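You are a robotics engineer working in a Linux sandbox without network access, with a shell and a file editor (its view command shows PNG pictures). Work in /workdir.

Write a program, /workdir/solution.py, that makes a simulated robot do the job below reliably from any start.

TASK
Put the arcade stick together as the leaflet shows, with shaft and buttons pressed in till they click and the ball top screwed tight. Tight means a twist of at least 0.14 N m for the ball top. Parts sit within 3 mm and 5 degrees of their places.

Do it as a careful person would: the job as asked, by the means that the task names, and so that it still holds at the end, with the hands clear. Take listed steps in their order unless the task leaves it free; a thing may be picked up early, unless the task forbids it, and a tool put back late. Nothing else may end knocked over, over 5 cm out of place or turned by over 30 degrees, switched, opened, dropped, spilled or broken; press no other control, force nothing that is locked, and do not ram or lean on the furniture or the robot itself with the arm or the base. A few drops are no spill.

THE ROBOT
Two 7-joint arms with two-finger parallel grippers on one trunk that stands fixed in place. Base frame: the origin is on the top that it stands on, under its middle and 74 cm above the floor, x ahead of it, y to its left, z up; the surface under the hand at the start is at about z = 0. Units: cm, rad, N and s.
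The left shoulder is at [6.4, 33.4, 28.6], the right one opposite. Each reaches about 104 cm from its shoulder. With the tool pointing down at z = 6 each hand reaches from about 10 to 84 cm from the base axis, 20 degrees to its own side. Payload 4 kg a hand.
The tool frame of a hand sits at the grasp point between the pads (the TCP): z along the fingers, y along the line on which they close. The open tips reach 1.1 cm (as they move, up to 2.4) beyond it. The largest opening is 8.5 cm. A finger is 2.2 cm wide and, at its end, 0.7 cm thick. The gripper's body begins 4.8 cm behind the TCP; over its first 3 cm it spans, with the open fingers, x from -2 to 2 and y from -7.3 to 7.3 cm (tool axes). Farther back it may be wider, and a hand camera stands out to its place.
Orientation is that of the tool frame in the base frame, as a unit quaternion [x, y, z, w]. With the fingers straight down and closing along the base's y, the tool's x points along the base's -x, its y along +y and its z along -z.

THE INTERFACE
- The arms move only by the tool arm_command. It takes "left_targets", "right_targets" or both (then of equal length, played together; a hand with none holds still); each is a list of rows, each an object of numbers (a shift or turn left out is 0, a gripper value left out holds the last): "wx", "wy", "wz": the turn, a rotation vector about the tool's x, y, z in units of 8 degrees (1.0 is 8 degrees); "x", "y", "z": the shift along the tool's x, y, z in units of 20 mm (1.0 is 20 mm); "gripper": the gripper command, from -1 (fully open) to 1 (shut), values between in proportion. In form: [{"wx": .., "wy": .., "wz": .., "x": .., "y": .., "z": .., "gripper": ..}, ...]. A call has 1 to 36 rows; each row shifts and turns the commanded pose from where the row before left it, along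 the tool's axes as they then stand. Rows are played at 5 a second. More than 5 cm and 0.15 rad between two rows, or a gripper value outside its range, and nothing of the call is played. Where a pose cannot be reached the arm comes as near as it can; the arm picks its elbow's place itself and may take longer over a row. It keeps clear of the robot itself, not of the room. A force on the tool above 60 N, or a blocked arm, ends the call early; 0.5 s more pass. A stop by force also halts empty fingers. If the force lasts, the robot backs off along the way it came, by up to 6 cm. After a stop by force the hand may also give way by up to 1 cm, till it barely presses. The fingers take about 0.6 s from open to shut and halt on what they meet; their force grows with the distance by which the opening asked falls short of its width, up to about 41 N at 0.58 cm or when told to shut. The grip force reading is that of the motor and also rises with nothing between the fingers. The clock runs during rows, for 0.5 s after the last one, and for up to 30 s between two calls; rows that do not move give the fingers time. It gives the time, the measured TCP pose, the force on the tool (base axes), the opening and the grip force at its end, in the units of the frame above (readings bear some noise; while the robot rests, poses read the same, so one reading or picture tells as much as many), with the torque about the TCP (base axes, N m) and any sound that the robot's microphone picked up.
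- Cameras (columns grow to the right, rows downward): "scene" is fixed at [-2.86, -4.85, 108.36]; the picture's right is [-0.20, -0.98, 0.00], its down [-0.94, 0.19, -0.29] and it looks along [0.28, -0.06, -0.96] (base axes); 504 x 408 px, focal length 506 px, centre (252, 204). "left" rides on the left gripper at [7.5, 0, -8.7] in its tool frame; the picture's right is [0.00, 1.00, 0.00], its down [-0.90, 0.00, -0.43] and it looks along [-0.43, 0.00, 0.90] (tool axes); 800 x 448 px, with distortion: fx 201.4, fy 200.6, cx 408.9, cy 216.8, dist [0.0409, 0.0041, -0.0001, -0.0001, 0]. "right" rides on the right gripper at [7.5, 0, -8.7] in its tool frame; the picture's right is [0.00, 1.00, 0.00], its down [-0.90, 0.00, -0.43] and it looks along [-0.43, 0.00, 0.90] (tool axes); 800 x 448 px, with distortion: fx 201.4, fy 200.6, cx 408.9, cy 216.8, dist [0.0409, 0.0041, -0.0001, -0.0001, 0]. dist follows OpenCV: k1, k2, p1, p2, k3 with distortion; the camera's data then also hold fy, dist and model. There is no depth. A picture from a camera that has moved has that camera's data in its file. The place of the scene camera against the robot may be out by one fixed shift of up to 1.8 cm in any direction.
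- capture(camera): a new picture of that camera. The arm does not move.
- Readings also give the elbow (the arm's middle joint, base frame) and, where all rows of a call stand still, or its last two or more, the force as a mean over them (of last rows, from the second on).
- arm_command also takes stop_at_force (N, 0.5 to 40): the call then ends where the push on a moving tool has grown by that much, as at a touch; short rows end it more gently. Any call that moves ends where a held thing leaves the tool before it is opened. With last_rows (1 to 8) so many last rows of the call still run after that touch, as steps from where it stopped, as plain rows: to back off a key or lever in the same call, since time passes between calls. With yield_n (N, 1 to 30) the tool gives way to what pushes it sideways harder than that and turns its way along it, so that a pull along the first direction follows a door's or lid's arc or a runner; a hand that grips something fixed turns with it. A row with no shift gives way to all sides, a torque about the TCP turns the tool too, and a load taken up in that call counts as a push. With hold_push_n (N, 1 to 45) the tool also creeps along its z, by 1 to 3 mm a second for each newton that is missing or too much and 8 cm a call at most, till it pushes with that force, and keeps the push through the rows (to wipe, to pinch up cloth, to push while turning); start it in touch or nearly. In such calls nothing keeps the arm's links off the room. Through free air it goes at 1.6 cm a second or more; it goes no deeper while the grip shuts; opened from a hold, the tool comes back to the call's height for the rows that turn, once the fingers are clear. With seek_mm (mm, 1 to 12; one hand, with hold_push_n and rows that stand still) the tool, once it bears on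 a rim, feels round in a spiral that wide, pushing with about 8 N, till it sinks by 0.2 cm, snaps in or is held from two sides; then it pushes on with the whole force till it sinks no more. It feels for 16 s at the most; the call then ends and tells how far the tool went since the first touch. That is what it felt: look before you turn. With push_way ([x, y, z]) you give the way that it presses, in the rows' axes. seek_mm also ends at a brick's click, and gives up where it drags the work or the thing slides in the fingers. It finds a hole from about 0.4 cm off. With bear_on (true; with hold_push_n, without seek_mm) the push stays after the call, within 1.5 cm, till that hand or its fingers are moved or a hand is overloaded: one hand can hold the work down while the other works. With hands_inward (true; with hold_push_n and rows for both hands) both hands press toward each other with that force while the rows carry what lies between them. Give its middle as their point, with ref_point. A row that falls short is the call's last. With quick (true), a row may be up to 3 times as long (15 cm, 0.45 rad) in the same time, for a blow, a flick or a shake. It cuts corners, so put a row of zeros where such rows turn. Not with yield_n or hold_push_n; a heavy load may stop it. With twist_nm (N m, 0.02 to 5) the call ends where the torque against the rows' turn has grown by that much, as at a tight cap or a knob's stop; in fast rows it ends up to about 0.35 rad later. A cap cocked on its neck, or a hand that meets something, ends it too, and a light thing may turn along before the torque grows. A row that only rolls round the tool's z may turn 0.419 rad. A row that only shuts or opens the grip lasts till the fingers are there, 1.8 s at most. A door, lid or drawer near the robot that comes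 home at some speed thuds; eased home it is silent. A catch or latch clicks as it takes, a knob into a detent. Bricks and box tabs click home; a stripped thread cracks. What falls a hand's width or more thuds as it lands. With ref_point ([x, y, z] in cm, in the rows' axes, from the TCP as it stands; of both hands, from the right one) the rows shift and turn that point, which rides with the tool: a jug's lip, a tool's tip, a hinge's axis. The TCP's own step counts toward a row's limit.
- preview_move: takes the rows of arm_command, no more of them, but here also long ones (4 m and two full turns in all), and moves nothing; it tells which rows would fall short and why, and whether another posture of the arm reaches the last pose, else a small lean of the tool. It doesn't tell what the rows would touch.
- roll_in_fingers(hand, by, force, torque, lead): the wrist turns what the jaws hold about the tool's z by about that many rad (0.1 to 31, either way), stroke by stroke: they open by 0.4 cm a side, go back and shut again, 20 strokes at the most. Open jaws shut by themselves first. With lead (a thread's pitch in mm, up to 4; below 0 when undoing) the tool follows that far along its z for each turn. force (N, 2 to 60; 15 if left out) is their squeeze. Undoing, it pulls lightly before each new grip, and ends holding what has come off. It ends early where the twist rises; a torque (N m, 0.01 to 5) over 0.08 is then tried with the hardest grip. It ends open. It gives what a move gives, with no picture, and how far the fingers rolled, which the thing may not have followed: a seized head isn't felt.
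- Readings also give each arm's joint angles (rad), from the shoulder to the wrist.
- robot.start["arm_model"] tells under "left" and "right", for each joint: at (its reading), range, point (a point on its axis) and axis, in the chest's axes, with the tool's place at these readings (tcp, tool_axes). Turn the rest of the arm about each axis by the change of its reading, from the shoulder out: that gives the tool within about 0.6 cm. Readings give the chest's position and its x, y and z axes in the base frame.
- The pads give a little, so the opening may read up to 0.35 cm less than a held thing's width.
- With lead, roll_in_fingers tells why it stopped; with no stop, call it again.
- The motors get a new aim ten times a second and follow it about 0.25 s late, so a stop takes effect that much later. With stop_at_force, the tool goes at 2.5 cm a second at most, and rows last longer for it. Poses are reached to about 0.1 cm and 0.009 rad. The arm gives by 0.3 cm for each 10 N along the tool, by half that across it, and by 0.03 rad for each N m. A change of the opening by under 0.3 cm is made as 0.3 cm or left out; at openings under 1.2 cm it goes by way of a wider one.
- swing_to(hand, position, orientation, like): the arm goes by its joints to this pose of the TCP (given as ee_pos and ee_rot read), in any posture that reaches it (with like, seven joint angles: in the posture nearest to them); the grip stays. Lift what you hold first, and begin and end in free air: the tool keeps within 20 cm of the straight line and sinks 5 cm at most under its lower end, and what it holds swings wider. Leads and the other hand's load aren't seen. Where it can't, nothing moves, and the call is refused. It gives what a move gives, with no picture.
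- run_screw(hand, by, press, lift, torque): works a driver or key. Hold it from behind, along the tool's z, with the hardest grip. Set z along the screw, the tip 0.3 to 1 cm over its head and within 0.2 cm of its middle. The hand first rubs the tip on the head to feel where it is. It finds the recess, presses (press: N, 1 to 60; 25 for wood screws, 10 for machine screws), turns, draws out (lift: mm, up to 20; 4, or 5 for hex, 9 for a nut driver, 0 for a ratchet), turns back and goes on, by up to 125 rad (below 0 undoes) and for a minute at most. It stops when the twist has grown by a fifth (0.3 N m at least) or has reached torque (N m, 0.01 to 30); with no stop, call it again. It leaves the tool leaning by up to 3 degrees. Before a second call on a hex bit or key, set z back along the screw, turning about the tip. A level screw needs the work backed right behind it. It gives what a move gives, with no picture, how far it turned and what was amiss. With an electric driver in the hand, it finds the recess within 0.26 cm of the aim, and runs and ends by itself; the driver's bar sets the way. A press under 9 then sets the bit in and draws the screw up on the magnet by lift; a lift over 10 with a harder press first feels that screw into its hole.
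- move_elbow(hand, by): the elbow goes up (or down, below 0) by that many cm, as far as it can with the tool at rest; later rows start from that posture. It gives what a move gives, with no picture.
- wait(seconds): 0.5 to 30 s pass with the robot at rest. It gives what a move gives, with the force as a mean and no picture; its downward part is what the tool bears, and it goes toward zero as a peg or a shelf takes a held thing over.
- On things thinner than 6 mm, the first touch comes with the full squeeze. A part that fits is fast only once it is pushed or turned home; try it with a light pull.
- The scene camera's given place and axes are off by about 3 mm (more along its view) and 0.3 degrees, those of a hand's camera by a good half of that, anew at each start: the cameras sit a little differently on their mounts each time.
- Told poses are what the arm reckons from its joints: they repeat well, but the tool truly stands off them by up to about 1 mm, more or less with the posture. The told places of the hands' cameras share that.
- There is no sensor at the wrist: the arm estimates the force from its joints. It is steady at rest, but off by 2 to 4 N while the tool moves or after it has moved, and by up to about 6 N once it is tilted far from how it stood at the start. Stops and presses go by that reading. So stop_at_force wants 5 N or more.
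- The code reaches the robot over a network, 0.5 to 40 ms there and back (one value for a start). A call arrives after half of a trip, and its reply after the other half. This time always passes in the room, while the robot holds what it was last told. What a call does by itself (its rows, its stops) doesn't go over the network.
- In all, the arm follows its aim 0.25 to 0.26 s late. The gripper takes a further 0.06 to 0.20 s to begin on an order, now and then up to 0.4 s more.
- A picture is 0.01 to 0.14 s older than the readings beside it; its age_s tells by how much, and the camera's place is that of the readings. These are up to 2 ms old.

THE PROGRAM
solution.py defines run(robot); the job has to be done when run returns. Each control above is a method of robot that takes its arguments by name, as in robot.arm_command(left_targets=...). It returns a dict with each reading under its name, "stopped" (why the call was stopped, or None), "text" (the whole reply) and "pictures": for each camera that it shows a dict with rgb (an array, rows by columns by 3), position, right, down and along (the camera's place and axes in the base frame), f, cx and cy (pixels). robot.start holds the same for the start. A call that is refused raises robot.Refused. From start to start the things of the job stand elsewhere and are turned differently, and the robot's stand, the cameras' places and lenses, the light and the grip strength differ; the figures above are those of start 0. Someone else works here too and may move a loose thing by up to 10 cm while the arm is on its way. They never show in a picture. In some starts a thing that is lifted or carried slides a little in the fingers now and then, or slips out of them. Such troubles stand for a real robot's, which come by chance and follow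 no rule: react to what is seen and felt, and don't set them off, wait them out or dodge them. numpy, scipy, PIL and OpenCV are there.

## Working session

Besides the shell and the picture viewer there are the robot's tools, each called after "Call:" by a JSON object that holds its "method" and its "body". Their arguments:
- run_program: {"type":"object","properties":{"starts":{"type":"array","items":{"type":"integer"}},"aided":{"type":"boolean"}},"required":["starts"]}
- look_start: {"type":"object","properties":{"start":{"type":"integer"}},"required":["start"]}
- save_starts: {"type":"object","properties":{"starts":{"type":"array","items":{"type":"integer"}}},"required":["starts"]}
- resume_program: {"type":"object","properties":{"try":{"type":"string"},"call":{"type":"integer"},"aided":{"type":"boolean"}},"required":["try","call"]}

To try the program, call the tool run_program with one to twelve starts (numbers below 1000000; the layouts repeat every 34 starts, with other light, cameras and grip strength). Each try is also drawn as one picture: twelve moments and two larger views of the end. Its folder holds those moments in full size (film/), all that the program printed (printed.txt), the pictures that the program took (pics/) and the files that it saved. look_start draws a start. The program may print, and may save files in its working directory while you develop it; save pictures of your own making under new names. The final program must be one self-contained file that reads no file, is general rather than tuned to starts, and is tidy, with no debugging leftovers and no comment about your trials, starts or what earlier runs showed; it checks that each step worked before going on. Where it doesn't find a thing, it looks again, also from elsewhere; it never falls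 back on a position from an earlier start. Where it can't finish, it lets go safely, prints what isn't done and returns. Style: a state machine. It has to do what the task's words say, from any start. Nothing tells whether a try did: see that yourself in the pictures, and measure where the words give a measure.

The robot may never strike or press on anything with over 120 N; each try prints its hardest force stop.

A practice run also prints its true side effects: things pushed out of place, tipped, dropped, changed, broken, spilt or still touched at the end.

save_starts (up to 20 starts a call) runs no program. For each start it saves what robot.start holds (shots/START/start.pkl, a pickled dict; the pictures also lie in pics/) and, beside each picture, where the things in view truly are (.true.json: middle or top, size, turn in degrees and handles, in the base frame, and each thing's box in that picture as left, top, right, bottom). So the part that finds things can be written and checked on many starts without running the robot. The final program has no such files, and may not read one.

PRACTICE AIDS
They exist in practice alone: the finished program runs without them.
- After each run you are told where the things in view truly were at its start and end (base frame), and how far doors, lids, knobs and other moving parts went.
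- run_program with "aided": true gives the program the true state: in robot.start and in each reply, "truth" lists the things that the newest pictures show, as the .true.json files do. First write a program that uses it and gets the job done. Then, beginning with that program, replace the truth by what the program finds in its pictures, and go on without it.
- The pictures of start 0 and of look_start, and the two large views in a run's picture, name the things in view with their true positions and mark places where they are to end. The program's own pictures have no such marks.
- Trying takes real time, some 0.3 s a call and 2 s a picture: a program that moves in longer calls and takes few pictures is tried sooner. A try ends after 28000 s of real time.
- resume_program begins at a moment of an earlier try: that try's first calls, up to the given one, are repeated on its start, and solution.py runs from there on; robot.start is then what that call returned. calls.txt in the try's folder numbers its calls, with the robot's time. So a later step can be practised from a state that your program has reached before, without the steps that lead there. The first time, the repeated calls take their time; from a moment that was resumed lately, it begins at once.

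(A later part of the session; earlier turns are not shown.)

```bash
cd /workdir; cat src/30_view.py src/40_fixed.py
```

```text
# ------------------------------------------------------------------ pictures


class View:
    """One picture of a hand camera, and where that camera was."""

    def __init__(self, picture, tool, gap, mount, blinds=()):
        self.image = cv2.GaussianBlur(np.asarray(picture["rgb"], np.float32), (0, 0), 0.7)
        self.level = cv2.GaussianBlur(self.image.mean(2), (0, 0), 4) + 25
        self.focal = np.array([picture["f"], picture.get("fy", picture["f"])])
        self.centre = np.array([picture["cx"], picture["cy"]])
        self.dist = np.array(picture.get("dist", np.zeros(5)), float)
        self.told = Pose(np.array(picture["position"], float),
                         np.array([picture[k] for k in ("right", "down", "along")], float).T)
        self.tool = tool
        self.remount(mount)
        pads, links = finger_blocks(gap)
        hand = [carried(points, tool) for points in pads + links + [PALM]]
        self.clear = ~self.mask(hand + list(blinds), 2)
        self.clear[[0, 1, -2, -1]] = self.clear[:, [0, 1, -2, -1]] = False

    def remount(self, mount):
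        """Correct the told place of the camera by a small shift and turn."""
        self.eye = self.told.p + self.told.R @ mount[:3]
        self.axes = self.told.R @ turn(mount[3:])

    def project(self, points):
        q = (points - self.eye) @ self.axes
        xy = q[..., :2] / np.maximum(q[..., 2:], 1e-3)
        r2 = np.minimum((xy * xy).sum(-1, keepdims=True), 9)
        return xy * (1 + r2 * (self.dist[0] + r2 * self.dist[1])) * self.focal + self.centre

    def ray(self, pixel):
        bent = xy = (np.asarray(pixel, float) - self.centre) / self.focal
        for _ in range(12):
            r2 = (xy * xy).sum(-1, keepdims=True)
            xy = bent / (1 + r2 * (self.dist[0] + r2 * self.dist[1]))
        return unit(xy @ self.axes[:, :2].T + self.axes[:, 2])

    def on_level(self, pixel, z):
        ray = self.ray(pixel)
        return self.eye + ray * (z - self.eye[2]) / np.minimum(ray[..., 2:], -1e-3)

    def scale(self, points):
        """Pixels to the cm at these points."""
        return self.focal[0] / np.maximum((points - self.eye) @ self.axes[:, 2], 1e-3)

    @staticmethod
    def sample(layer, pixels):
        """Values of a picture at pixels given as rows x columns x 2; 0 outside it."""
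        where = np.clip(pixels, -1e4, 1e4).astype(np.float32)
        return cv2.remap(layer, where[..., 0], where[..., 1], cv2.INTER_LINEAR)

    def shows(self, pixels, clear=None):
        clear = self.clear if clear is None else clear
        i = np.clip(np.rint(pixels), 0, np.array(clear.shape[::-1]) - 1).astype(int)
        return clear[i[..., 1], i[..., 0]]

    def mask(self, solids, grow):
        """The pixels that convex solids cover."""
        covered = np.zeros(self.image.shape[:2], np.uint8)
        for points in solids:
            q = (points - self.eye) @ self.axes
            ahead = points[q[:, 2] > 0.2 * np.linalg.norm(q, axis=1)]
            if len(ahead) > 2:
                cv2.fillConvexPoly(covered, cv2.convexHull(self.project(ahead).astype(np.int32)), 1)
        return cv2.dilate(covered, np.ones((2 * grow + 1, 2 * grow + 1), np.uint8)) > 0

    def normals(self, points, tangents):
        """Pixels of points on an edge, and the edge's normals in the picture."""
        pixels = self.project(points)
        along = unit(self.project(points + 0.01 * tangents) - pixels)
        return pixels, along[..., ::-1] * (1, -1)

    def edges(self, pixels, normals, reach, brightening=False):
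        """Seek the nearest clear edge along each normal: its offset, and whether there is one."""
        t = np.arange(-reach - 1.5, reach + 1.6, 0.5)
        where = pixels[:, None] + t[:, None] * normals[:, None]
        values = self.sample(self.image, where)
        if brightening:
            dark = values.min(2)
            slope = dark[:, 2:] - dark[:, :-2]
        else:
            slope = np.sqrt(((values[:, 2:] - values[:, :-2]) ** 2).mean(2))
        slope /= self.sample(self.level, pixels[:, None]) + 1e-3
        before, here, after = slope[:, :-2], slope[:, 1:-1], slope[:, 2:]
        t = t[2:-2]
        peak = (here >= before) & (here > after) & (here > 0.022) & self.shows(where[:, 2:-2])
        best = np.argmax(peak * np.sqrt(np.abs(here)) * np.exp(-0.5 * (t / reach) ** 2), 1)
        row = np.arange(len(pixels))
        a, b, c = before[row, best], here[row, best], after[row, best]
        offset = t[best] + 0.25 * np.clip((a - c) / np.minimum(a - 2 * b + c, -1e-6), -1, 1)
        return offset, peak[row, best] & self.shows(pixels)


# -------------------------------------------- finding case, leaflet and board

PLAN_ORIGIN = np.array([-25.0, -80.0])      # corner of the top-down maps
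PLAN_SIZE = np.array([115.0, 160.0])


def plan_points(per_cm, z):
    """Base-frame points of a top-down map whose columns run along x and rows along y."""
    xs, ys = (PLAN_ORIGIN[k] + np.arange(PLAN_SIZE[k] * per_cm) / per_cm for k in (0, 1))
    return np.dstack(np.meshgrid(xs, ys) + (np.full((len(ys), len(xs)), z),))


def best_match(plan, pattern, radius, per_cm, yaws):
    """Where a pattern, given as a function of its own x and y, fits a top-down map best."""
    steps = np.arange(-radius * per_cm, radius * per_cm + 1) / per_cm
    x, y = np.meshgrid(steps, steps)
    best = (-np.inf, None)
    for yaw in yaws:
        c, s = np.cos(yaw), np.sin(yaw)
        fit = cv2.filter2D(plan, -1, pattern(c * x + s * y, c * y - s * x).astype(np.float32),
                           borderType=cv2.BORDER_CONSTANT)
        _, top, _, at = cv2.minMaxLoc(fit)
        if top > best[0]:
            best = (top, Frame(*(PLAN_ORIGIN + np.array(at) / per_cm), yaw))
    return best


def contrast(inner, outer):
    return inner / inner.sum() - outer / outer.sum()


def panel_pattern(x, y):
    marks = (np.abs(y - 5.6) < 0.5) & (np.abs(x + 5.5) < 8.3)
    for step, radius in HOLES.items():
        marks |= np.hypot(x - step.place[0], y - step.place[1]) < radius
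    return contrast((np.abs(x) < 14.2) & (np.abs(y) < 9.2) & ~marks, marks)


def panel_edges(fitted):
    """Points on the panel's sharp edges; each has the bright side to the right of its tangent."""
    rings = [(step.place, radius) for step, radius in HOLES.items() if step not in fitted]
    if not any(step.shape is COLLAR for step in fitted):
        rings.append((LEVER, 1.2))
    spokes = circle(1, 24)
    points = [np.array([*place, PANEL]) + radius * spokes for place, radius in rings]
    bright = [spokes] * len(rings)
    along, across, stripe = span(-14, 14, 0.7), span(-9, 9, 0.7), span(-13.4, 2.2, 0.7)
    for xs, ys, side in ((along, [9.62], (0, -1)), (along, [-9.62], (0, 1)),
                         ([14.62], across, (-1, 0)), ([-14.62], across, (1, 0)),
                         (stripe, [6.0], (0, 1)), (stripe, [5.2], (0, -1))):
        points.append(grid(xs, ys, [PANEL]))
        bright.append(np.tile((*side, 0), (len(points[-1]), 1)))
    return np.concatenate(points), np.cross(np.concatenate(bright), UP)


def fit_case(views, case, fitted, reaches, mount=None, blinds=()):
    """Lay the panel's edges onto the pictures. With a mount, refine that camera's mount too.

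    Gives the case, the mount and the share of the edges in view that were met.
    """
    points, tangents = panel_edges(fitted)
    clears = [view.clear & ~view.mask(blinds, 2) for view in views]
    x = np.r_[case, [] if mount is None else mount]
    spread = np.r_[0.2, 0.2, 0.2, 0.004, 0.004, 0.004]

    def errors(x):
        out = []
        for view, (chosen, pixels, normals) in zip(views, seen):
            if mount is not None:
                view.remount(x[3:])
            out.append(((view.project(Frame(*x[:3]).world(points[chosen])) - pixels) * normals).sum(1))
        return np.concatenate(out)

    def cost(x):
        prior = (x[:3] - case) / (1, 1, 0.1)
        return np.r_[errors(x) / 0.4, prior, [] if mount is None else x[3:] / spread]

    for reach in reaches:
        seen, expected, frame = [], 0, Frame(*x[:3])
        for view, clear in zip(views, clears):
            world = frame.world(points)
            pixels, normals = view.normals(world, tangents @ frame.R.T)
            steep = unit(view.eye - world)[:, 2] > 0.35
            inside = np.flatnonzero(view.shows(pixels, clear) & steep)
            if len(inside):
                pixels, normals = pixels[inside], normals[inside]
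                offset, found = view.edges(pixels, normals, reach, brightening=True)
                seen.append((inside[found], (pixels + offset[:, None] * normals)[found], normals[found]))
            else:
                seen.append((inside, pixels[:0], normals[:0]))
            expected += len(inside)
        if sum(len(s[0]) for s in seen) < 25:
            return case, mount, 0.0
        x = least_squares(cost, x, loss="cauchy", x_scale="jac", max_nfev=12).x
    met = np.count_nonzero(np.abs(errors(x)) < 1.0) / expected
    return Frame(*x[:3]), None if mount is None else x[3:], met


def find_case(views, fitted):
    """Seek the panel's pattern of holes in each picture till its edges bear a find out."""
    points = plan_points(2, PANEL)
    finds = []
    for view in views:
        pixels = view.project(points)
        shown = view.shows(pixels).astype(np.float32)
        plan = np.log(view.sample(view.image, pixels).min(2) + 25)
        around = cv2.blur(plan * shown, (25, 25)) / (cv2.blur(shown, (25, 25)) + 1e-3)
        plan = np.clip(plan - around, -0.5, 0.25) * shown
        finds.append((*best_match(plan, panel_pattern, 18, 2, np.radians(np.arange(0, 360, 5))), view))
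        if finds[-1][0] > 0.42:
            break
    for _, case, view in sorted(finds, key=lambda find: -find[0]):
        case, _, met = fit_case([view], case, fitted, (4, 3, 2))
        if met > 0.6:
            return case
    return None


def leaflet_face(u, w):
    return np.c_[u, w * np.sin(LEAFLET_LEAN), w * np.cos(LEAFLET_LEAN)]


def find_leaflet(views, case):
    """Seek the leaflet's drawings behind the case. Its frame is at the foot of its face."""
    spots = grid(span(-20, 20, 1.6), span(1, 26, 1.4))
    ink = np.zeros(len(spots))
    for darkness, corners in LEAFLET_INK:
        shape = np.array(corners, np.float32)
        ink[[cv2.pointPolygonTest(shape, tuple(s), False) > 0 for s in spots]] = darkness
    face = leaflet_face(*spots.T)
    layers = [np.log(cv2.GaussianBlur(view.image[..., 0], (0, 0), 2) + 25) for view in views]

    def agreement(frames):
        world = np.array([frame.world(face) for frame in frames])
        both = inks = greys = count = 0
        for view, layer in zip(views, layers):
            pixels = view.project(world)
            shown = view.shows(pixels)
            n = shown.sum(1, keepdims=True) + 1e-6
            a, b = shown * ink, shown * -view.sample(layer, pixels)
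            a, b = (shown * (v - v.sum(1, keepdims=True) / n) for v in (a, b))
            both, inks, greys = both + (a * b).sum(1), inks + (a * a).sum(1), greys + (b * b).sum(1)
            count = count + n[:, 0]
        return both / np.sqrt(inks * greys + 1e-6) * np.minimum(count / 300, 1)

    frames = [Frame(*case.world((u, v, 0))[:2], case.yaw + a)
              for u, v, a in grid(span(-20, 20, 2), span(10, 30, 1.7), span(-0.3, 0.3, 0.15))]
    for step in (1.0, 0.5, 0.25, 0.1):
        best = frames[np.argmax(agreement(frames))]
        frames = [Frame(*(best + step * d * (1, 1, 0.06))) for d in grid(*[range(-2, 3)] * 3)]
    return best if agreement([best])[0] > 0.6 else None


def board_pattern(x, y):
    inside = (np.abs(x) < BOARD[0]) & (np.abs(y) < BOARD[1])
    return contrast(inside, (np.abs(x) < BOARD[0] + 2) & (np.abs(y) < BOARD[1] + 2) & ~inside)


def find_board(views, clears):
    """Seek the board, a patch redder than the table. Which way round it lies is left open."""
    points = plan_points(3, BOARD[2])
    total, count = np.zeros(points.shape[:2], np.float32), np.zeros(points.shape[:2], np.float32)
    for view, clear in zip(views, clears):
        pixels = view.project(points)
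        tint = np.log(view.sample(view.image, pixels) + 8) @ (1, -0.5, -0.5)
        shown = view.shows(pixels, clear) & (unit(view.eye - points)[..., 2] > 0.6)
        if shown.any():
            tint -= np.median(tint[shown])
            total += shown * np.clip(tint, 0, 0.2) * (tint < 0.7)
            count += shown
    plan = total / np.maximum(count, 1)
    _, board = best_match(plan, board_pattern, 13, 3, np.radians(np.arange(0, 180, 10)))
    score, board = best_match(plan, board_pattern, 13, 3, board.yaw + np.radians(np.arange(-6, 7, 1.5)))
    return board if score > 0.1 else None
```

```bash
cd /workdir; cat src/50_parts.py
```

```text
# ------------------------------------------------------------- finding parts

Spot = namedtuple("Spot", "colour middle area weight")


def tints(rgb):
    """Red over green, green over blue, and brightness, all as logarithms."""
    return np.log(rgb + 8.0) @ np.array([[1, 0, 1 / 3], [-1, 1, 1 / 3], [0, -1, 1 / 3]], np.float32)


def colour_masks(rg, gb, light):
    """Which colour the tints stand for, when taken against the ground a part stands on."""
    masks = {"red": (rg > 0.45) & (gb < 0.5), "green": (rg < -0.35) & (gb > 0.05),
             "blue": (rg < -0.2) & (gb < -0.42), "yellow": (gb > 0.45) & (np.abs(rg) < 0.22) & (light > -1)}
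    plain = (np.abs(rg) < 0.33) & (gb > -0.42) & (gb < 0.35)
    masks["black"] = plain & (light < -0.5)
    masks["white"] = plain & (light > 0.07) & (gb < -0.07)
    return masks


def find_spots(view, clear, ground, level=0.0):
    """Patches of a part's colour and size that lie on the ground, whose tint is given."""
    width = int(9 * view.focal[0] / (view.eye[2] - level)) | 1
    tint = tints(view.image)
    like_ground = ((np.abs(tint[..., 0] - ground[0] - 0.06) < 0.17) & (np.abs(tint[..., 1] - ground[1] - 0.08) < 0.24)
                   & (tint[..., 2] > ground[2] - 1.0) & clear)
    grey = np.where(like_ground, tint[..., 2], ground[2])
    around = cv2.medianBlur(np.uint8(grey * 44), min(width, 99)) / 44 + 0.01
    spots = []
    for colour, mask in colour_masks(tint[..., 0] - ground[0], tint[..., 1] - ground[1], tint[..., 2] - around).items():
        mask = cv2.morphologyEx(np.uint8(mask & clear), cv2.MORPH_OPEN, np.ones((2, 2), np.uint8))
        mask = cv2.morphologyEx(mask, cv2.MORPH_CLOSE, np.ones((3, 3), np.uint8))
        for contour in cv2.findContours(mask, cv2.RETR_EXTERNAL, cv2.CHAIN_APPROX_NONE)[0]:
            if len(contour) < 10:
                continue
            rim = view.on_level(cv2.convexHull(contour)[:, 0], level + 1.6)
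            middle = (rim.min(0) + rim.max(0)) / 2
            steep = unit(view.eye - middle)[2]
            area = cv2.contourArea(rim[:, :2].astype(np.float32)) * steep
            length = 2 * np.linalg.norm(rim - middle, axis=1).max()
            if steep < 0.55 or not 0.9 < area < 17 or length > 8.5:
                continue
            ring = view.project(middle + circle(length / 2 + 1.0, 32))
            shown = view.shows(ring, clear)
            if shown.sum() >= 8 and view.shows(ring, like_ground).sum() > 0.7 * shown.sum():
                spots.append(Spot(colour, middle, area, steep ** 2 * shown.mean()))
    return spots


def outline(shape, foot, axis, eye):
    """The edges of a part that an eye sees: points, tangents, and weights (1 on the silhouette)."""
    if shape is BALL:
        centre = foot + axis * shape.grip
        share = BALL_RIM / np.linalg.norm(eye - centre)
        spokes = circle(1, 48) @ axes_about(unit(eye - centre)).T
        points = centre + (eye - centre) * share ** 2 + spokes * BALL_RIM * np.sqrt(1 - share ** 2)
        return points, np.cross(unit(eye - centre), spokes), np.ones(48)
    axes = axes_about(axis, eye - foot)
    eye = (eye - foot) @ axes
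    rings = list(shape.profile) + [(shape.bore, z) for z in (0, shape.height) if shape.bore]
    spokes = [circle(1, int(8 + 20 * r)) for r, _ in rings]
    points = [r * s + z * UP for (r, z), s in zip(rings, spokes)]
    tangents = [np.cross(UP, s) for s in spokes]
    for (r0, z0), (r1, z1) in zip(shape.profile, shape.profile[1:]):
        facing = r0 / max(eye[0], 1e-6)
        if z1 - z0 > 0.5 and facing < 1:
            for side in (-1, 1):
                heights = span(z0 + 0.15, z1 - 0.15, 0.2)
                points.append(grid([r0 * facing], [side * r0 * np.sqrt(1 - facing ** 2)], heights))
                tangents.append(np.tile(UP, (len(heights), 1)))
    sight = axes_about(unit(eye - shape.height / 2 * UP))

    def flat(p):
        q = (eye - p) @ sight
        return (q[:, :2] / q[:, 2:] * np.linalg.norm(eye) * 20 + 100).astype(np.int32).clip(0, 199)

    body = np.zeros((200, 200), np.uint8)
    for low, high in zip(points, points[1:len(shape.profile)]):
        cv2.fillConvexPoly(body, cv2.convexHull(flat(np.r_[low, high])), 1)
    points, tangents = np.concatenate(points), np.concatenate(tangents)
    at = flat(points)
    inner = cv2.erode(body, np.ones((3, 3), np.uint8))[at[:, 1], at[:, 0]] > 0
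    way = points[:, None] + np.geomspace(0.1, 4, 22)[:, None] * unit(eye - points)[:, None]
    radii, heights = np.array(shape.profile).T
    off_axis = np.hypot(way[..., 0], way[..., 1])
    hidden = ((off_axis < np.interp(way[..., 2], heights, radii, 0, 0) - 0.01) & (off_axis > shape.bore)).any(1)
    return foot + points[~hidden] @ axes.T, tangents[~hidden] @ axes.T, np.where(inner, 0.15, 1)[~hidden]


class EdgeMaps:
    """How near each pixel of a window is to a thin edge, for eight directions of edge."""

    def __init__(self, view, middle, radius):
        size = np.array(view.image.shape[1::-1])
        centre, half = view.project(middle), min(radius * 1.3 * view.scale(middle), 160)
        self.low = np.clip(centre - half, 0, size - 8).astype(int)
        high = np.clip(centre + half, self.low + 8, size).astype(int)
        window = np.s_[self.low[1]:high[1], self.low[0]:high[0]]
        image = cv2.GaussianBlur(view.image[window], (0, 0), 0.7)
        gx, gy = (cv2.Sobel(image, -1, *order) / 8 for order in ((1, 0), (0, 1)))
        xx, xy, yy = (gx * gx).mean(2), (gx * gy).mean(2), (gy * gy).mean(2)
        heading = 0.5 * np.arctan2(2 * xy, xx - yy)
        slope = np.sqrt(xx + yy)
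        pixels = np.dstack(np.meshgrid(*map(np.arange, slope.shape[::-1])))
        step = np.dstack([np.cos(heading), np.sin(heading)])
        ridge = slope >= np.maximum(view.sample(slope, pixels + step), view.sample(slope, pixels - step))
        strength = (slope / view.level[window]) ** 2
        thin = ridge * strength / (strength + 0.025 ** 2)
        self.maps = np.array([np.minimum(3.2 * cv2.GaussianBlur(
            np.float32(thin * np.cos(heading - k * np.pi / 8) ** 12), (0, 0), 1.3), 1) for k in range(8)])
        self.clear = view.clear[window]
        self.view = view

    def scores(self, shape, feet, axis):
        """How well the part's outline meets edges, for each of several places of its foot."""
        view, foot = self.view, feet.mean(0)
        points, tangents, weights = outline(shape, foot, axis, view.eye)
        pixels, normals = view.normals(points, tangents)
        heading = np.rint(np.arctan2(normals[:, 1], normals[:, 0]) * 8 / np.pi).astype(int) % 8
        half = axis * shape.height / 2
        size = view.scale(feet + half) / view.scale(foot + half)
        at = view.project(feet + half)[:, None] + size[:, None, None] * (pixels - view.project(foot + half))
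        at = np.rint(at - self.low).astype(int)
        x, y = at[..., 0].clip(0, self.clear.shape[1] - 1), at[..., 1].clip(0, self.clear.shape[0] - 1)
        shown = self.clear[y, x] & (x == at[..., 0]) & (y == at[..., 1])
        return (np.where(shown, self.maps[heading, y, x], 0.4) @ weights) / weights.sum()


def refine(views, part, axes, spread, reaches=(2.5, 1.5, 1.5)):
    """Lay a part's outline onto pictures, shifting and turning it along some axes within a spread."""
    shape, pivot = part.shape, part.pivot
    x = np.zeros(6)

    def moved(points, x):
        return (points - pivot) @ turn(axes @ x[3:]).T + pivot + axes @ x[:3]

    def errors(x):
        return np.concatenate([((view.project(moved(points, x)) - pixels) * normals).sum(1)
                               for view, (points, pixels, normals) in zip(views, seen)])

    for reach in reaches:
        foot, axis = moved(part.foot, x), turn(axes @ x[3:]) @ part.axis
        seen, weights, totals = [], [], []
        for view in views:
            points, tangents, weight = outline(shape, foot, axis, view.eye)
            pixels, normals = view.normals(points, tangents)
            offset, found = view.edges(pixels, normals, reach)
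            at_start = (points - pivot - axes @ x[:3]) @ turn(axes @ x[3:]) + pivot
            seen.append((at_start[found], (pixels + offset[:, None] * normals)[found], normals[found]))
            weights.append(weight[found])
            totals.append(max(weight @ view.shows(pixels), 0.4 * weight.sum()))
        weight = np.concatenate(weights)
        for _ in range(3):
            error = errors(x)
            slopes = np.array([errors(x + d) - error for d in np.eye(6) * 1e-3]).T / 1e-3
            trust = weight / (1 + (error / 0.6) ** 2)
            x -= np.linalg.solve(slopes.T * trust @ slopes + np.diag(spread ** -2.0),
                                 slopes.T * trust @ error + x / spread ** 2)
    met = np.split(weight * np.exp(-(errors(x) / 1.0) ** 2), np.cumsum([len(w) for w in weights])[:-1])
    shares = [m.sum() / total for m, total in zip(met, totals)]
    # Other round things easily meet the ball's bare circle, so it counts for less.
    score = (np.mean(shares) + min(shares)) / 2 * (0.85 if shape is BALL else 1)
    return Part(shape, part.colour, moved(part.foot, x), turn(axes @ x[3:]) @ part.axis, score)


def sag(shape, axis):
    """How far a part with this axis reaches below the middle of its foot."""
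    return max(r * np.hypot(axis[0], axis[1]) - z * axis[2] for r, z in shape.profile)


def resting_axes(shape):
    """The ways in which a part can lie, when it doesn't stand."""
    def tilted(degrees, count):
        return list(circle(np.sin(np.radians(degrees)), count) + np.cos(np.radians(degrees)) * UP)

    if shape is BALL:
        return []
    if shape is COLLAR:
        return tilted(25, 12) + tilted(45, 12) + tilted(145, 12) + [-UP]
    if shape is SLEEVE:
        return tilted(90, 30)[:15]
    if shape is SHAFT:
        return tilted(90, 48)
    return tilted(83, 18) + [-UP]


def search(view, near, colour, shape, axes, level, reach):
    """The best place near a point for each of these axes of a part that rests on a level."""
    maps = EdgeMaps(view, near, reach + max(shape.height / 2, shape.radius) + 1.5)
    steps = span(-reach, reach, 1.2 / view.scale(near))
    finds = []
    for axis in axes:
        lift = level + sag(shape, axis) + axis[2] * shape.height / 2
        middle = view.on_level(view.project(near), lift)
        feet = middle - axis * shape.height / 2 + grid(steps, steps, [0])
        scores = maps.scores(shape, feet, axis)
        finds.append(Part(shape, colour, feet[np.argmax(scores)], axis, scores.max()))
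    return finds


# How far a fit may shift and turn a part that stands, lies, leans on something, or is held.
STANDING = np.array([1, 1, 1e-3, 1e-4, 1e-4, 1e-4])
LYING = np.array([1, 1, 0.03, 0.005, 0.005, 0.3])
LEANING = np.array([1, 1, 0.7, 0.3, 0.3, 0.3])
HELD = np.array([0.3, 0.15, 0.08, 0.005, 0.02, 1e-4])


def best_of(parts):
    return max(parts, key=lambda part: part.score)


def identify(views, near, colour, levels, reach=1.2, thorough=True):
    """What the thing of this colour near a point is, and how it rests on one of the levels."""
    view, shapes = views[-1], SHAPES_OF_COLOUR[colour]
    best = best_of(refine(views, search(view, near, colour, shape, [UP], level, reach)[0], np.eye(3), STANDING)
                   for shape in shapes if shape is not SHAFT or colour is None for level in levels)
    if best.score > (0.68 if len(views) > 1 else 0.5) or not thorough or colour is None:
        return best
    finds = [find for shape in shapes for level in levels
             for find in search(view, near, colour, shape, resting_axes(shape), level, reach)]
    finds = sorted(finds, key=lambda find: -find.score)[:5]
    for spread, margin in ((LYING, 0.08), (LEANING, 0.2)):
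        fits = [refine(views, find, np.eye(3), spread, (3, 2.5, 1.5, 1.5)) for find in finds]
        fits = [fit for fit in fits if fit.axis[2] < 0.97 and fit.score > best.score + margin]
        best = best_of(fits or [best])
    return best


def find_hole(views, ball):
    """The direction from the ball's centre in which its hole shows as a dark spot, or None."""
    k = np.arange(3000)
    z, around = 1 - k / 1500, k * np.pi * (3 - np.sqrt(5))
    ways = np.c_[np.sqrt(1 - z * z) * np.cos(around), np.sqrt(1 - z * z) * np.sin(around), z]
    side = unit(np.cross(ways, (0.3, 0.5, 0.8)))
    spokes = circle(1, 12)[:, :1] * side[:, None] + circle(1, 12)[:, 1:2] * np.cross(ways, side)[:, None]
    total, count = np.zeros(len(ways)), np.zeros(len(ways))
    for view in views:
        red = np.log(view.image[..., 0] + 10)
        inner, outer = (view.sample(red, view.project(ball.pivot + 1.62 * ways[:, None] + radius * spokes))
                        for radius in (0.1, 0.55))
        facing = ways @ unit(view.eye - ball.pivot) > 0.5
        total += facing * (np.percentile(outer, 15, axis=1) - inner.mean(1))
        count += facing
    darkness = total / np.maximum(count, 1)
    if darkness.max() < 0.3:
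        return None
    return unit(ways[darkness > 0.8 * darkness.max()].mean(0))


def find_load(view, load):
    """How a held part sits in the fingers, given how it sat before; both in the tool frame."""
    tool = view.tool
    best = refine([view], load.in_base(tool), tool.R, HELD, (5, 3, 2, 1.5))
    if best.score > 0.5:
        return best.in_tool(tool)
    maps = EdgeMaps(view, best.middle, load.shape.height / 2 + 3)
    shifts = grid(span(-1.2, 1.2, 0.08), [0], span(-0.6, 1.5, 0.15)) @ tool.R.T
    finds = []
    for angle in span(-0.4, 0.4, 0.1) if load.shape is not BALL else [0]:
        part = load.turned_to(turn((0, angle, 0)) @ load.axis).in_base(tool)
        scores = maps.scores(part.shape, part.foot + shifts, part.axis)
        finds.append(replace(part, foot=part.foot + shifts[np.argmax(scores)], score=scores.max()))
    slid = best_of(refine([view], find, tool.R, HELD * (1, 1, 4, 1, 4, 1))
                   for find in sorted(finds, key=lambda find: -find.score)[:3])
    return (slid if slid.score > best.score + 0.12 else best).in_tool(tool)
```

```bash
cd /workdir; cat src/60_scene.py src/70_plan.py
```

```text
# ----------------------------------------------------------------- the scene


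class Scene:
    """What is known of the things on the table."""

    def __init__(self):
        self.case = self.leaflet = self.board = None
        self.table = None       # outline of the table top, as far as it has been seen
        self.parts = []         # the loose parts
        self.fitted = []        # the steps that are done
        self.ball_axis = UP     # where its hole can't be seen, the ball stands on it; None once it has rolled

    def leaflet_solid(self):
        return self.leaflet.world(np.r_[leaflet_face(*grid(span(-21.3, 21.3, 3), span(0, 30.8, 3)).T),
                                        block((-21.3, 21.3), (0, 19.8), (0, 0), 3)])

    def blinds(self):
        """The large things that hide the table."""
        bases = [np.concatenate([circle(ARM_BASE_RADIUS, 16) + (*base, z) for z in span(0, 42, 3)])
                 for base in ARM_BASES]
        case = self.case.world(block((-15, 15), (-10, 10), (0, PANEL), 3))
        return [case, self.leaflet_solid(), MAST_FOOT, MAST_BRACKET, MAST_POLE, *bases]

    def inside_table(self, point):
        return cv2.pointPolygonTest(self.table, (float(point[0]), float(point[1])), True)

    def levels(self, point):
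        """The heights of what a part at this point may rest on."""
        if np.all(np.abs(self.case.local(point)[:2]) < (15, 10)):
            return [PANEL]
        if self.board is None:
            return [0.0]
        beyond = np.max(np.abs(self.board.local(point)[:2]) - BOARD[:2])
        return [BOARD[2]] if beyond < -1.2 else [0.0] if beyond > 1.2 else [0.0, BOARD[2]]

    def seat(self, step):
        """Where the foot of a step's part belongs."""
        return self.case.world((*step.place, step.foot))

    def free_spots(self, heights):
        """Places on the bare table where a part can be set down, the roomiest kind that there is."""
        spots = np.array([spot for spot in grid(span(10, 60, 2.5), span(-60, 60, 2.5), [0])
                          if self.inside_table(spot) > 7 and self.leaflet.local(spot)[1] < -5])
        for radius in (6, 4.5, 3):
            disc = np.concatenate([circle(r, 16) for r in span(0, radius, 1.5)]) + 0.1 * UP
            free = heights.room(spots[:, None] + disc, 1.0) > 0
            if free.sum() >= 12:
                break
        return spots[free]

    def survey(self, views):
        """Find everything anew in pictures from high up, given as a list for each camera."""
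        every = [view for some in views for view in some]
        self.case = find_case(every, self.fitted) or self.case
        if self.case is not None and self.leaflet is None:
            self.leaflet = find_leaflet(every, self.case)
        if self.leaflet is None:
            return None
        clears = [[view.clear & ~view.mask(self.blinds(), 2) for view in some] for some in views]
        tints_of = [table_tint(some, clear, self.case) for some, clear in zip(views, clears)]
        clears, grounds = sum(clears, []), [tint for some, tint in zip(views, tints_of) for _ in some]
        self.table = find_table(every, clears, grounds, self.case)
        board, shafts = find_board(every, clears), []
        if board is not None:
            self.board, shaft = shaft_in_holder(every, board)
            shafts = [shaft] * (not any(step.shape is SHAFT for step in self.fitted))
        parts = merge_parts([part for seen in zip(every, clears, grounds) for part in parts_in_view(*seen, self)])
        self.parts = [part for part in parts if part.score > 0.4] + shafts
        return tints_of

    def footprints(self, without):
        """Everything on the table as (points of its footprint, its top)."""
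        yield self.case.world(block((-15, 15), (-10, 10), (0, 0), 30)), PANEL
        for depth in span(0, LEAFLET_TOP * np.tan(LEAFLET_LEAN), 0.4):
            yield (self.leaflet.world(block((-21.4, 21.4), (depth - 0.2, 20), (0, 0), 50)),
                   (depth + 0.4) / np.tan(LEAFLET_LEAN))
        if self.board is not None:
            yield self.board.world(block((-BOARD[0], BOARD[0]), (-BOARD[1], BOARD[1]), (0, 0), 30)), BOARD[2]
            for x, y, radius, top in (HOLDER, *PEGS):
                yield self.board.world(circle(radius, 12) + (x, y, 0)), top
        fitted = [Part(step.shape, step.colour, self.seat(step), UP) for step in self.fitted if step not in without]
        for part in fitted + [part for part in self.parts if part not in without]:
            rings = part.rings()
            for low, high in zip(rings, rings[1:]):
                yield np.r_[low, high], max(low[:, 2].max(), high[:, 2].max())


class Heights:
    """How high things stand at each place of the table, widened by a margin."""
    PER_CM = 5

    def __init__(self, scene, idle, without=()):
        self.maps = {0: np.zeros((PLAN_SIZE[::-1] * self.PER_CM).astype(int), np.uint8)}
        self.robot = self.maps[0].copy()
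        if scene.leaflet is None:
            self.maps[0][:] = (LEAFLET_TOP + 0.5) * self.PER_CM
        else:
            self.draw(self.maps[0], scene.footprints(without))
        self.draw(self.robot, [(MAST_FOOT, 4.6), (MAST_BRACKET, 11.2), (MAST_POLE, 51),
                               (carried(HAND_BODY, idle), 51)]
                  + [(circle(ARM_BASE_RADIUS, 24) + (*base, 0), 51) for base in ARM_BASES])
        self.robot = self.widen(self.robot, 0.4)
        # Anyone may move the case, so paths stay above it wherever it is.
        self.loose = max([PANEL] + [step.foot + step.shape.height for step in scene.fitted if step not in without])

    def cells(self, points):
        return np.rint((points[..., :2] - PLAN_ORIGIN) * self.PER_CM).astype(np.int32)

    def draw(self, layer, footprints):
        for points, top in sorted(footprints, key=lambda item: item[1]):
            cv2.fillConvexPoly(layer, cv2.convexHull(self.cells(points)), int(round(top * self.PER_CM)))

    def widen(self, layer, margin):
        size = 2 * round(margin * self.PER_CM) + 1
        return cv2.dilate(layer, cv2.getStructuringElement(cv2.MORPH_ELLIPSE, (size, size)))

    def room(self, points, margin):
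        """The least height of the points, along their last axis, over what is under them."""
        if margin not in self.maps:
            self.maps[margin] = np.maximum(self.widen(self.maps[0], margin), self.robot)
        cells = np.clip(self.cells(points), 0, np.array(self.robot.shape[::-1]) - 1)
        tops = self.maps[margin][cells[..., 1], cells[..., 0]]
        return (points[..., 2] - np.where(tops == 255, 999, tops / self.PER_CM)).min(-1)


def table_tint(views, clears, case):
    """The tint of the table in one camera's pictures, taken round the case."""
    ring = case.world(block((-36, 36), (-20, 14), (0, 0), 1))
    samples = [tints(view.sample(view.image, view.project(ring)[None])[0])[view.shows(view.project(ring), clear)]
               for view, clear in zip(views, clears)]
    return np.median(np.concatenate(samples), 0)


def find_table(views, clears, grounds, case):
    """The convex outline of the plain, table-coloured ground round the case."""
    points = plan_points(2, 0)
    votes = np.zeros(points.shape[:2])
    for view, clear, ground in zip(views, clears, grounds):
        pixels = view.project(points)
        tint = tints(view.sample(view.image, pixels)) - ground
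        plain = (np.abs(tint[..., 0]) < 0.07) & (np.abs(tint[..., 1]) < 0.1) & (np.abs(tint[..., 2]) < 0.55)
        votes += view.shows(pixels, clear) * unit(view.eye - points)[..., 2] ** 3 * np.where(plain, 1, -1.5)
    plain = cv2.morphologyEx(np.uint8(votes > 0.05), cv2.MORPH_OPEN, np.ones((7, 7), np.uint8))
    plain |= np.all(np.abs(case.local(points)[..., :2]) < (21, 16), -1) & (votes >= 0)
    labels = cv2.connectedComponents(plain, connectivity=4)[1]
    x, y = np.rint((np.array(case[:2]) - PLAN_ORIGIN) * 2).astype(int)
    return cv2.convexHull(points[labels == labels[y, x]][:, :2].astype(np.float32))


def parts_in_view(view, clear, ground, scene, known=()):
    """The parts, beyond some known ones, that one picture shows on the table; their shapes are first guesses."""
    spots = [spot for spot in find_spots(view, clear, ground) if scene.inside_table(spot.middle) > -1.5]
    parts = []
    for spot in spots:
        if any(np.linalg.norm((part.middle - spot.middle)[:2]) < 2.6 for part in known):
            continue
        others = [other for other in spots if other is not spot
                  and np.linalg.norm(other.middle - spot.middle) < 3.3]
        if spot.colour in ("black", "white") and any(
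                other.colour not in ("black", "white") or (other.colour, other.area) > (spot.colour, spot.area)
                and other.area > 0.6 * spot.area for other in others):
            continue    # the shadow of another part, or a glint on it
        part = identify([view], spot.middle, spot.colour, scene.levels(spot.middle), thorough=False)
        if part.score > 0.3 and spot.area > (1.2 if spot.colour in ("black", "white") else 3):
            part.score *= spot.weight
            parts.append(part)
    return parts


def merge_parts(sightings):
    """Join the sightings of each part from several pictures; the scores add up."""
    groups = []
    for part in sorted(sightings, key=lambda part: -part.score):
        for group in groups:
            if group[0].colour == part.colour and np.linalg.norm((group[0].middle - part.middle)[:2]) < 2.4:
                group.append(part)
                break
        else:
            groups.append([part])
    parts = []
    for group in groups:
        shape = max(SHAPES_OF_COLOUR[group[0].colour], key=lambda s: sum(p.score for p in group if p.shape is s))
        best = next(part for part in group if part.shape is shape)
        parts.append(Part(shape, best.colour, best.foot, best.axis, sum(part.score for part in group)))
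    return parts


def shaft_in_holder(views, board):
    """Seek the shaft at both ends of the board: gives the board the right way round, and the shaft."""
    finds = []
    for frame in (board, Frame(board.x, board.y, board.yaw + np.pi)):
        foot = frame.world((*HOLDER[:2], BOARD[2]))
        middle = foot + SHAFT.height / 2 * UP
        seen = [search(view, middle, None, SHAFT, [UP], BOARD[2], 0.8)[0] for view in views
                if view.shows(view.project(np.array([foot, middle]))).all() and unit(view.eye - foot)[2] > 0.6]
        finds.append((np.mean([find.score for find in seen] or [0]), frame, foot))
    score, frame, foot = max(finds, key=lambda find: find[0])
    return frame, Part(SHAFT, None, foot, UP, score)


# -------------------------------------------------- planning grips and paths

UPPER_ARM, FOREARM, WRIST_TO_TCP = 42.08, 31.43, 31.0
SHOULDERS = {"left": np.array([*ARM_BASES[0], 28.6]), "right": np.array([*ARM_BASES[1], 28.6])}
YAWS = np.radians(np.arange(0, 360, 15))
PITCHES = np.radians(np.arange(-50, 61, 5))
LOOK_HEIGHT = 10.0      # of the first look at a part, over the pose that grips it

Grip = namedtuple("Grip", "cost hand pose opening")
Placing = namedtuple("Placing", "cost pose")


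def strain(hand, pose, most_twist=2.7):
    """How near poses bring an arm to the ends of its joints; beyond 1 they are out of reach."""
    wrist = pose.p - WRIST_TO_TCP * pose.R[..., 2] - SHOULDERS[hand]
    distance, outward = np.linalg.norm(wrist, axis=-1), unit(wrist * (1, 1, 0))
    at_wrist = (distance ** 2 + FOREARM ** 2 - UPPER_ARM ** 2) / (2 * distance * FOREARM)
    slope = (np.arcsin(wrist[..., 2] / distance) - np.arccos(np.clip(at_wrist, -1, 1)))[..., None]
    forearm = outward * np.cos(slope) + UP * np.sin(slope)
    hinge = unit(np.cross(forearm, pose.R[..., 2]))
    elbow = wrist - FOREARM * forearm
    links = SHOULDERS[hand] + np.array([0.7 * elbow] + [elbow + t * (wrist - elbow) for t in span(0, 1, 0.2)])
    from_mast = np.hypot(links[..., 0] - MAST_AXIS[0] - MAST_AXIS[1] * links[..., 2], links[..., 1]).min(0)
    return np.max([np.abs(distance - 48.5) / 23, 9.5 / from_mast,
                   -np.sign(SHOULDERS[hand][1]) * pose.p[..., 1] / 29,
                   np.abs(np.arctan2(outward[..., 1], outward[..., 0])) / 2.6,
                   np.abs(angle_between(forearm, pose.R[..., 2]) - 1.08) / 0.86,
                   angle_between(hinge, np.cross(UP, outward)) / 1.3,
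                   angle_between(hinge, -pose.R[..., 1]) / most_twist], 0)


def hand_points(*gaps):
    """The pads and the rest of the hand at some openings."""
    pads, links = zip(*map(finger_blocks, gaps))
    return np.concatenate(sum(pads, [])), np.concatenate(sum(links, [HAND_BODY]))


def pose_costs(hand, poses, gaps, heights, most_twist=2.7):
    """How awkward and how cramped each of a row of poses is; infinite where it won't do."""
    worst = np.maximum(strain(hand, poses, most_twist), strain(hand, raised(poses, LOOK_HEIGHT), most_twist))
    costs = np.where(worst < 1, 1.2 * worst ** 4, np.inf)
    pads, rest = hand_points(*gaps)
    for points, margin, room, cost in ((pads, 0.2, 0.15, np.inf), (rest, 0.8, 0.4, np.inf), (pads, 0.6, 0.15, 2.0),
                                       (pads, 1.2, 0.15, 0.6), (rest, 2.0, 0.8, 1.0)):
        left = np.flatnonzero(np.isfinite(costs))
        costs[left[heights.room(carried(points, Pose(poses.p[left], poses.R[left])), margin) < room]] += cost
    return costs


def slant(axis):
    """The pitch of the tool at which a held part with this axis stands upright."""
    return np.arctan2(axis[..., 0], -axis[..., 2])


def grips(hand, part, heights):
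    """All the ways in which a hand can take a part, closing level and across its axis."""
    shape, lean = part.shape, angle_between(part.axis, UP)
    if min(lean, np.pi - lean) < 0.05:
        yaws, pitches = grid(YAWS, PITCHES).T
    else:
        heading = np.arctan2(part.axis[1], part.axis[0])
        yaws, pitches = np.r_[grid([heading], np.r_[PITCHES, lean]), grid([heading + np.pi], np.r_[PITCHES, -lean])].T
    R, tip, found = tool_axes(yaws, pitches), tip_reach(shape.width), []
    for aside, bite, extra in ((0, shape.bite, 0), (0.75, 0.3, 1.5)):
        touch = np.c_[-aside * np.sign(pitches), 0 * pitches, tip - bite + 0 * pitches]
        poses = Pose(part.pivot - np.einsum("nij,nj->ni", R, touch), R)
        tips = (carried(hand_points(shape.width)[0], poses) - part.foot) @ part.axis
        unfit = (tips.min(1) < shape.floor) | (np.abs(pitches) < 0.15 * aside) | (np.abs(pitches) > 1.1)
        for slack, tight in ((2.2, 0), (1.2, 1.2)):
            costs = pose_costs(hand, poses, (shape.width, shape.width + slack), heights)
            costs += np.where(unfit, np.inf, extra + tight + 3 * np.abs(pitches) + (np.abs(pitches) > 0.05))
            found += [Grip(costs[k], hand, Pose(poses.p[k], R[k]), shape.width + slack)
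                      for k in np.flatnonzero(np.isfinite(costs))]
    return found


def release_gap(shape):
    return shape.width + 0.9


def placing(hand, load, feet, pitch, heights, now=None):
    """The best pose of this pitch that brings the foot of a held part to one of some places."""
    yaws = YAWS if now is None else np.r_[YAWS, yaw_pitch(now.R)[0]]
    R = np.tile(tool_axes(yaws, pitch), (len(feet), 1, 1))
    poses = Pose(np.repeat(feet, len(yaws), 0) - R @ load.foot, R)
    costs = pose_costs(hand, poses, (load.shape.width, release_gap(load.shape)), heights,
                       1.8 if load.shape is BALL else 2.7)
    if now is not None:
        costs += effort(hand, now, poses)
    best = np.argmin(costs)
    return Placing(costs[best], Pose(poses.p[best], R[best]))


def polar(hand, pose):
    """A pose as the wrist's distance and bearing from the shoulder, the height, the twist and the pitch."""
    wrist = pose.p - WRIST_TO_TCP * pose.R[..., 2] - SHOULDERS[hand]
    yaw, pitch = yaw_pitch(pose.R)
    bearing = np.arctan2(wrist[..., 1], wrist[..., 0])
    return np.stack([np.hypot(wrist[..., 0], wrist[..., 1]), bearing, pose.p[..., 2],
                     wrap(yaw - bearing - np.pi), pitch], -1)


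def effort(hand, start, goals):
    """A cost for the way from one pose to others, with a little extra for any turn at all."""
    change = np.abs(polar(hand, goals) - polar(hand, start))
    return change @ (0.01, 0.4, 0, 0.3, 0.3) + 0.3 * (change[..., 3:].sum(-1) > 0.12)


def line(start, goal):
    """A straight leg of a path, as a function from shares of the way to poses."""
    twist = Rotation.from_matrix(start.R.T @ goal.R).as_rotvec()
    return lambda t: Pose(start.p + t[:, None] * (goal.p - start.p), start.R @ turn(t[:, None] * twist))


def sweep(hand, start, goal, level=0.0, bulge=0.0):
    """A leg that takes the wrist round the shoulder, no lower than a level, and spares the last joint's stop."""
    a, b = polar(hand, start), polar(hand, goal)

    def leg(t):
        radius, bearing, z, twist, pitch = (a + t[:, None] * (b - a)).T
        R, z = tool_axes(twist + bearing + np.pi, pitch), np.maximum(z, level)
        rise = z + WRIST_TO_TCP * np.cos(pitch) - SHOULDERS[hand][2]
        radius = np.maximum(radius + bulge * np.sin(np.pi * t), np.sqrt(np.maximum(25 ** 2 - rise ** 2, 0)))
        wrist = SHOULDERS[hand] + np.c_[radius * np.cos(bearing), radius * np.sin(bearing), rise]
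        return Pose(wrist + WRIST_TO_TCP * R[..., 2], R)
    return leg


def route(hand, start, goal, body, heights):
    """Legs that go up, across and down, keeping a body of points clear; None where there is no way."""
    t, ways = span(0, 1, 1 / 80), []
    for bulge in (0, 5, -5, 10, -10, 16):
        poses = sweep(hand, start, goal, 0, bulge)(t)
        points = carried(body, poses)
        room = np.minimum(heights.room(points, 1.6), points[..., 2].min(1) - heights.loose)
        level = np.max(poses.p[:, 2] + 1.6 - room)
        across = sweep(hand, start, goal, level, bulge)
        poses = across(t)
        if level < 42:
            ways.append((max(strain(hand, poses).max(), 1.05), across, poses))
            if ways[-1][0] == 1.05:
                break
    if not ways:
        return None
    _, across, poses = min(ways, key=lambda way: way[0])
    return [line(start, Pose(poses.p[0], poses.R[0])), across, line(Pose(poses.p[-1], poses.R[-1]), goal)]


def paced(leg, step):
    """The poses of a leg, one to a row and at most a step apart; it begins and ends gently."""
    t = span(0, 1, 1 / 80)
    poses = leg(t)
    turns = Rotation.from_matrix(np.swapaxes(poses.R[:-1], 1, 2) @ poses.R[1:]).magnitude()
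    rows = np.r_[0, np.cumsum(np.maximum(np.linalg.norm(np.diff(poses.p, axis=0), axis=1) / step, turns / 0.13))]
    if rows[-1] < 0.1:
        return [Pose(poses.p[-1], poses.R[-1])] * bool(rows[-1] > 1e-3)
    paces = np.r_[0.45, np.ones(int(np.ceil(max(rows[-1] - 0.9, 0)))), 0.45]
    return [Pose(*pose) for pose in zip(*leg(np.interp(np.cumsum(paces) / paces.sum() * rows[-1], rows, t)))]
```

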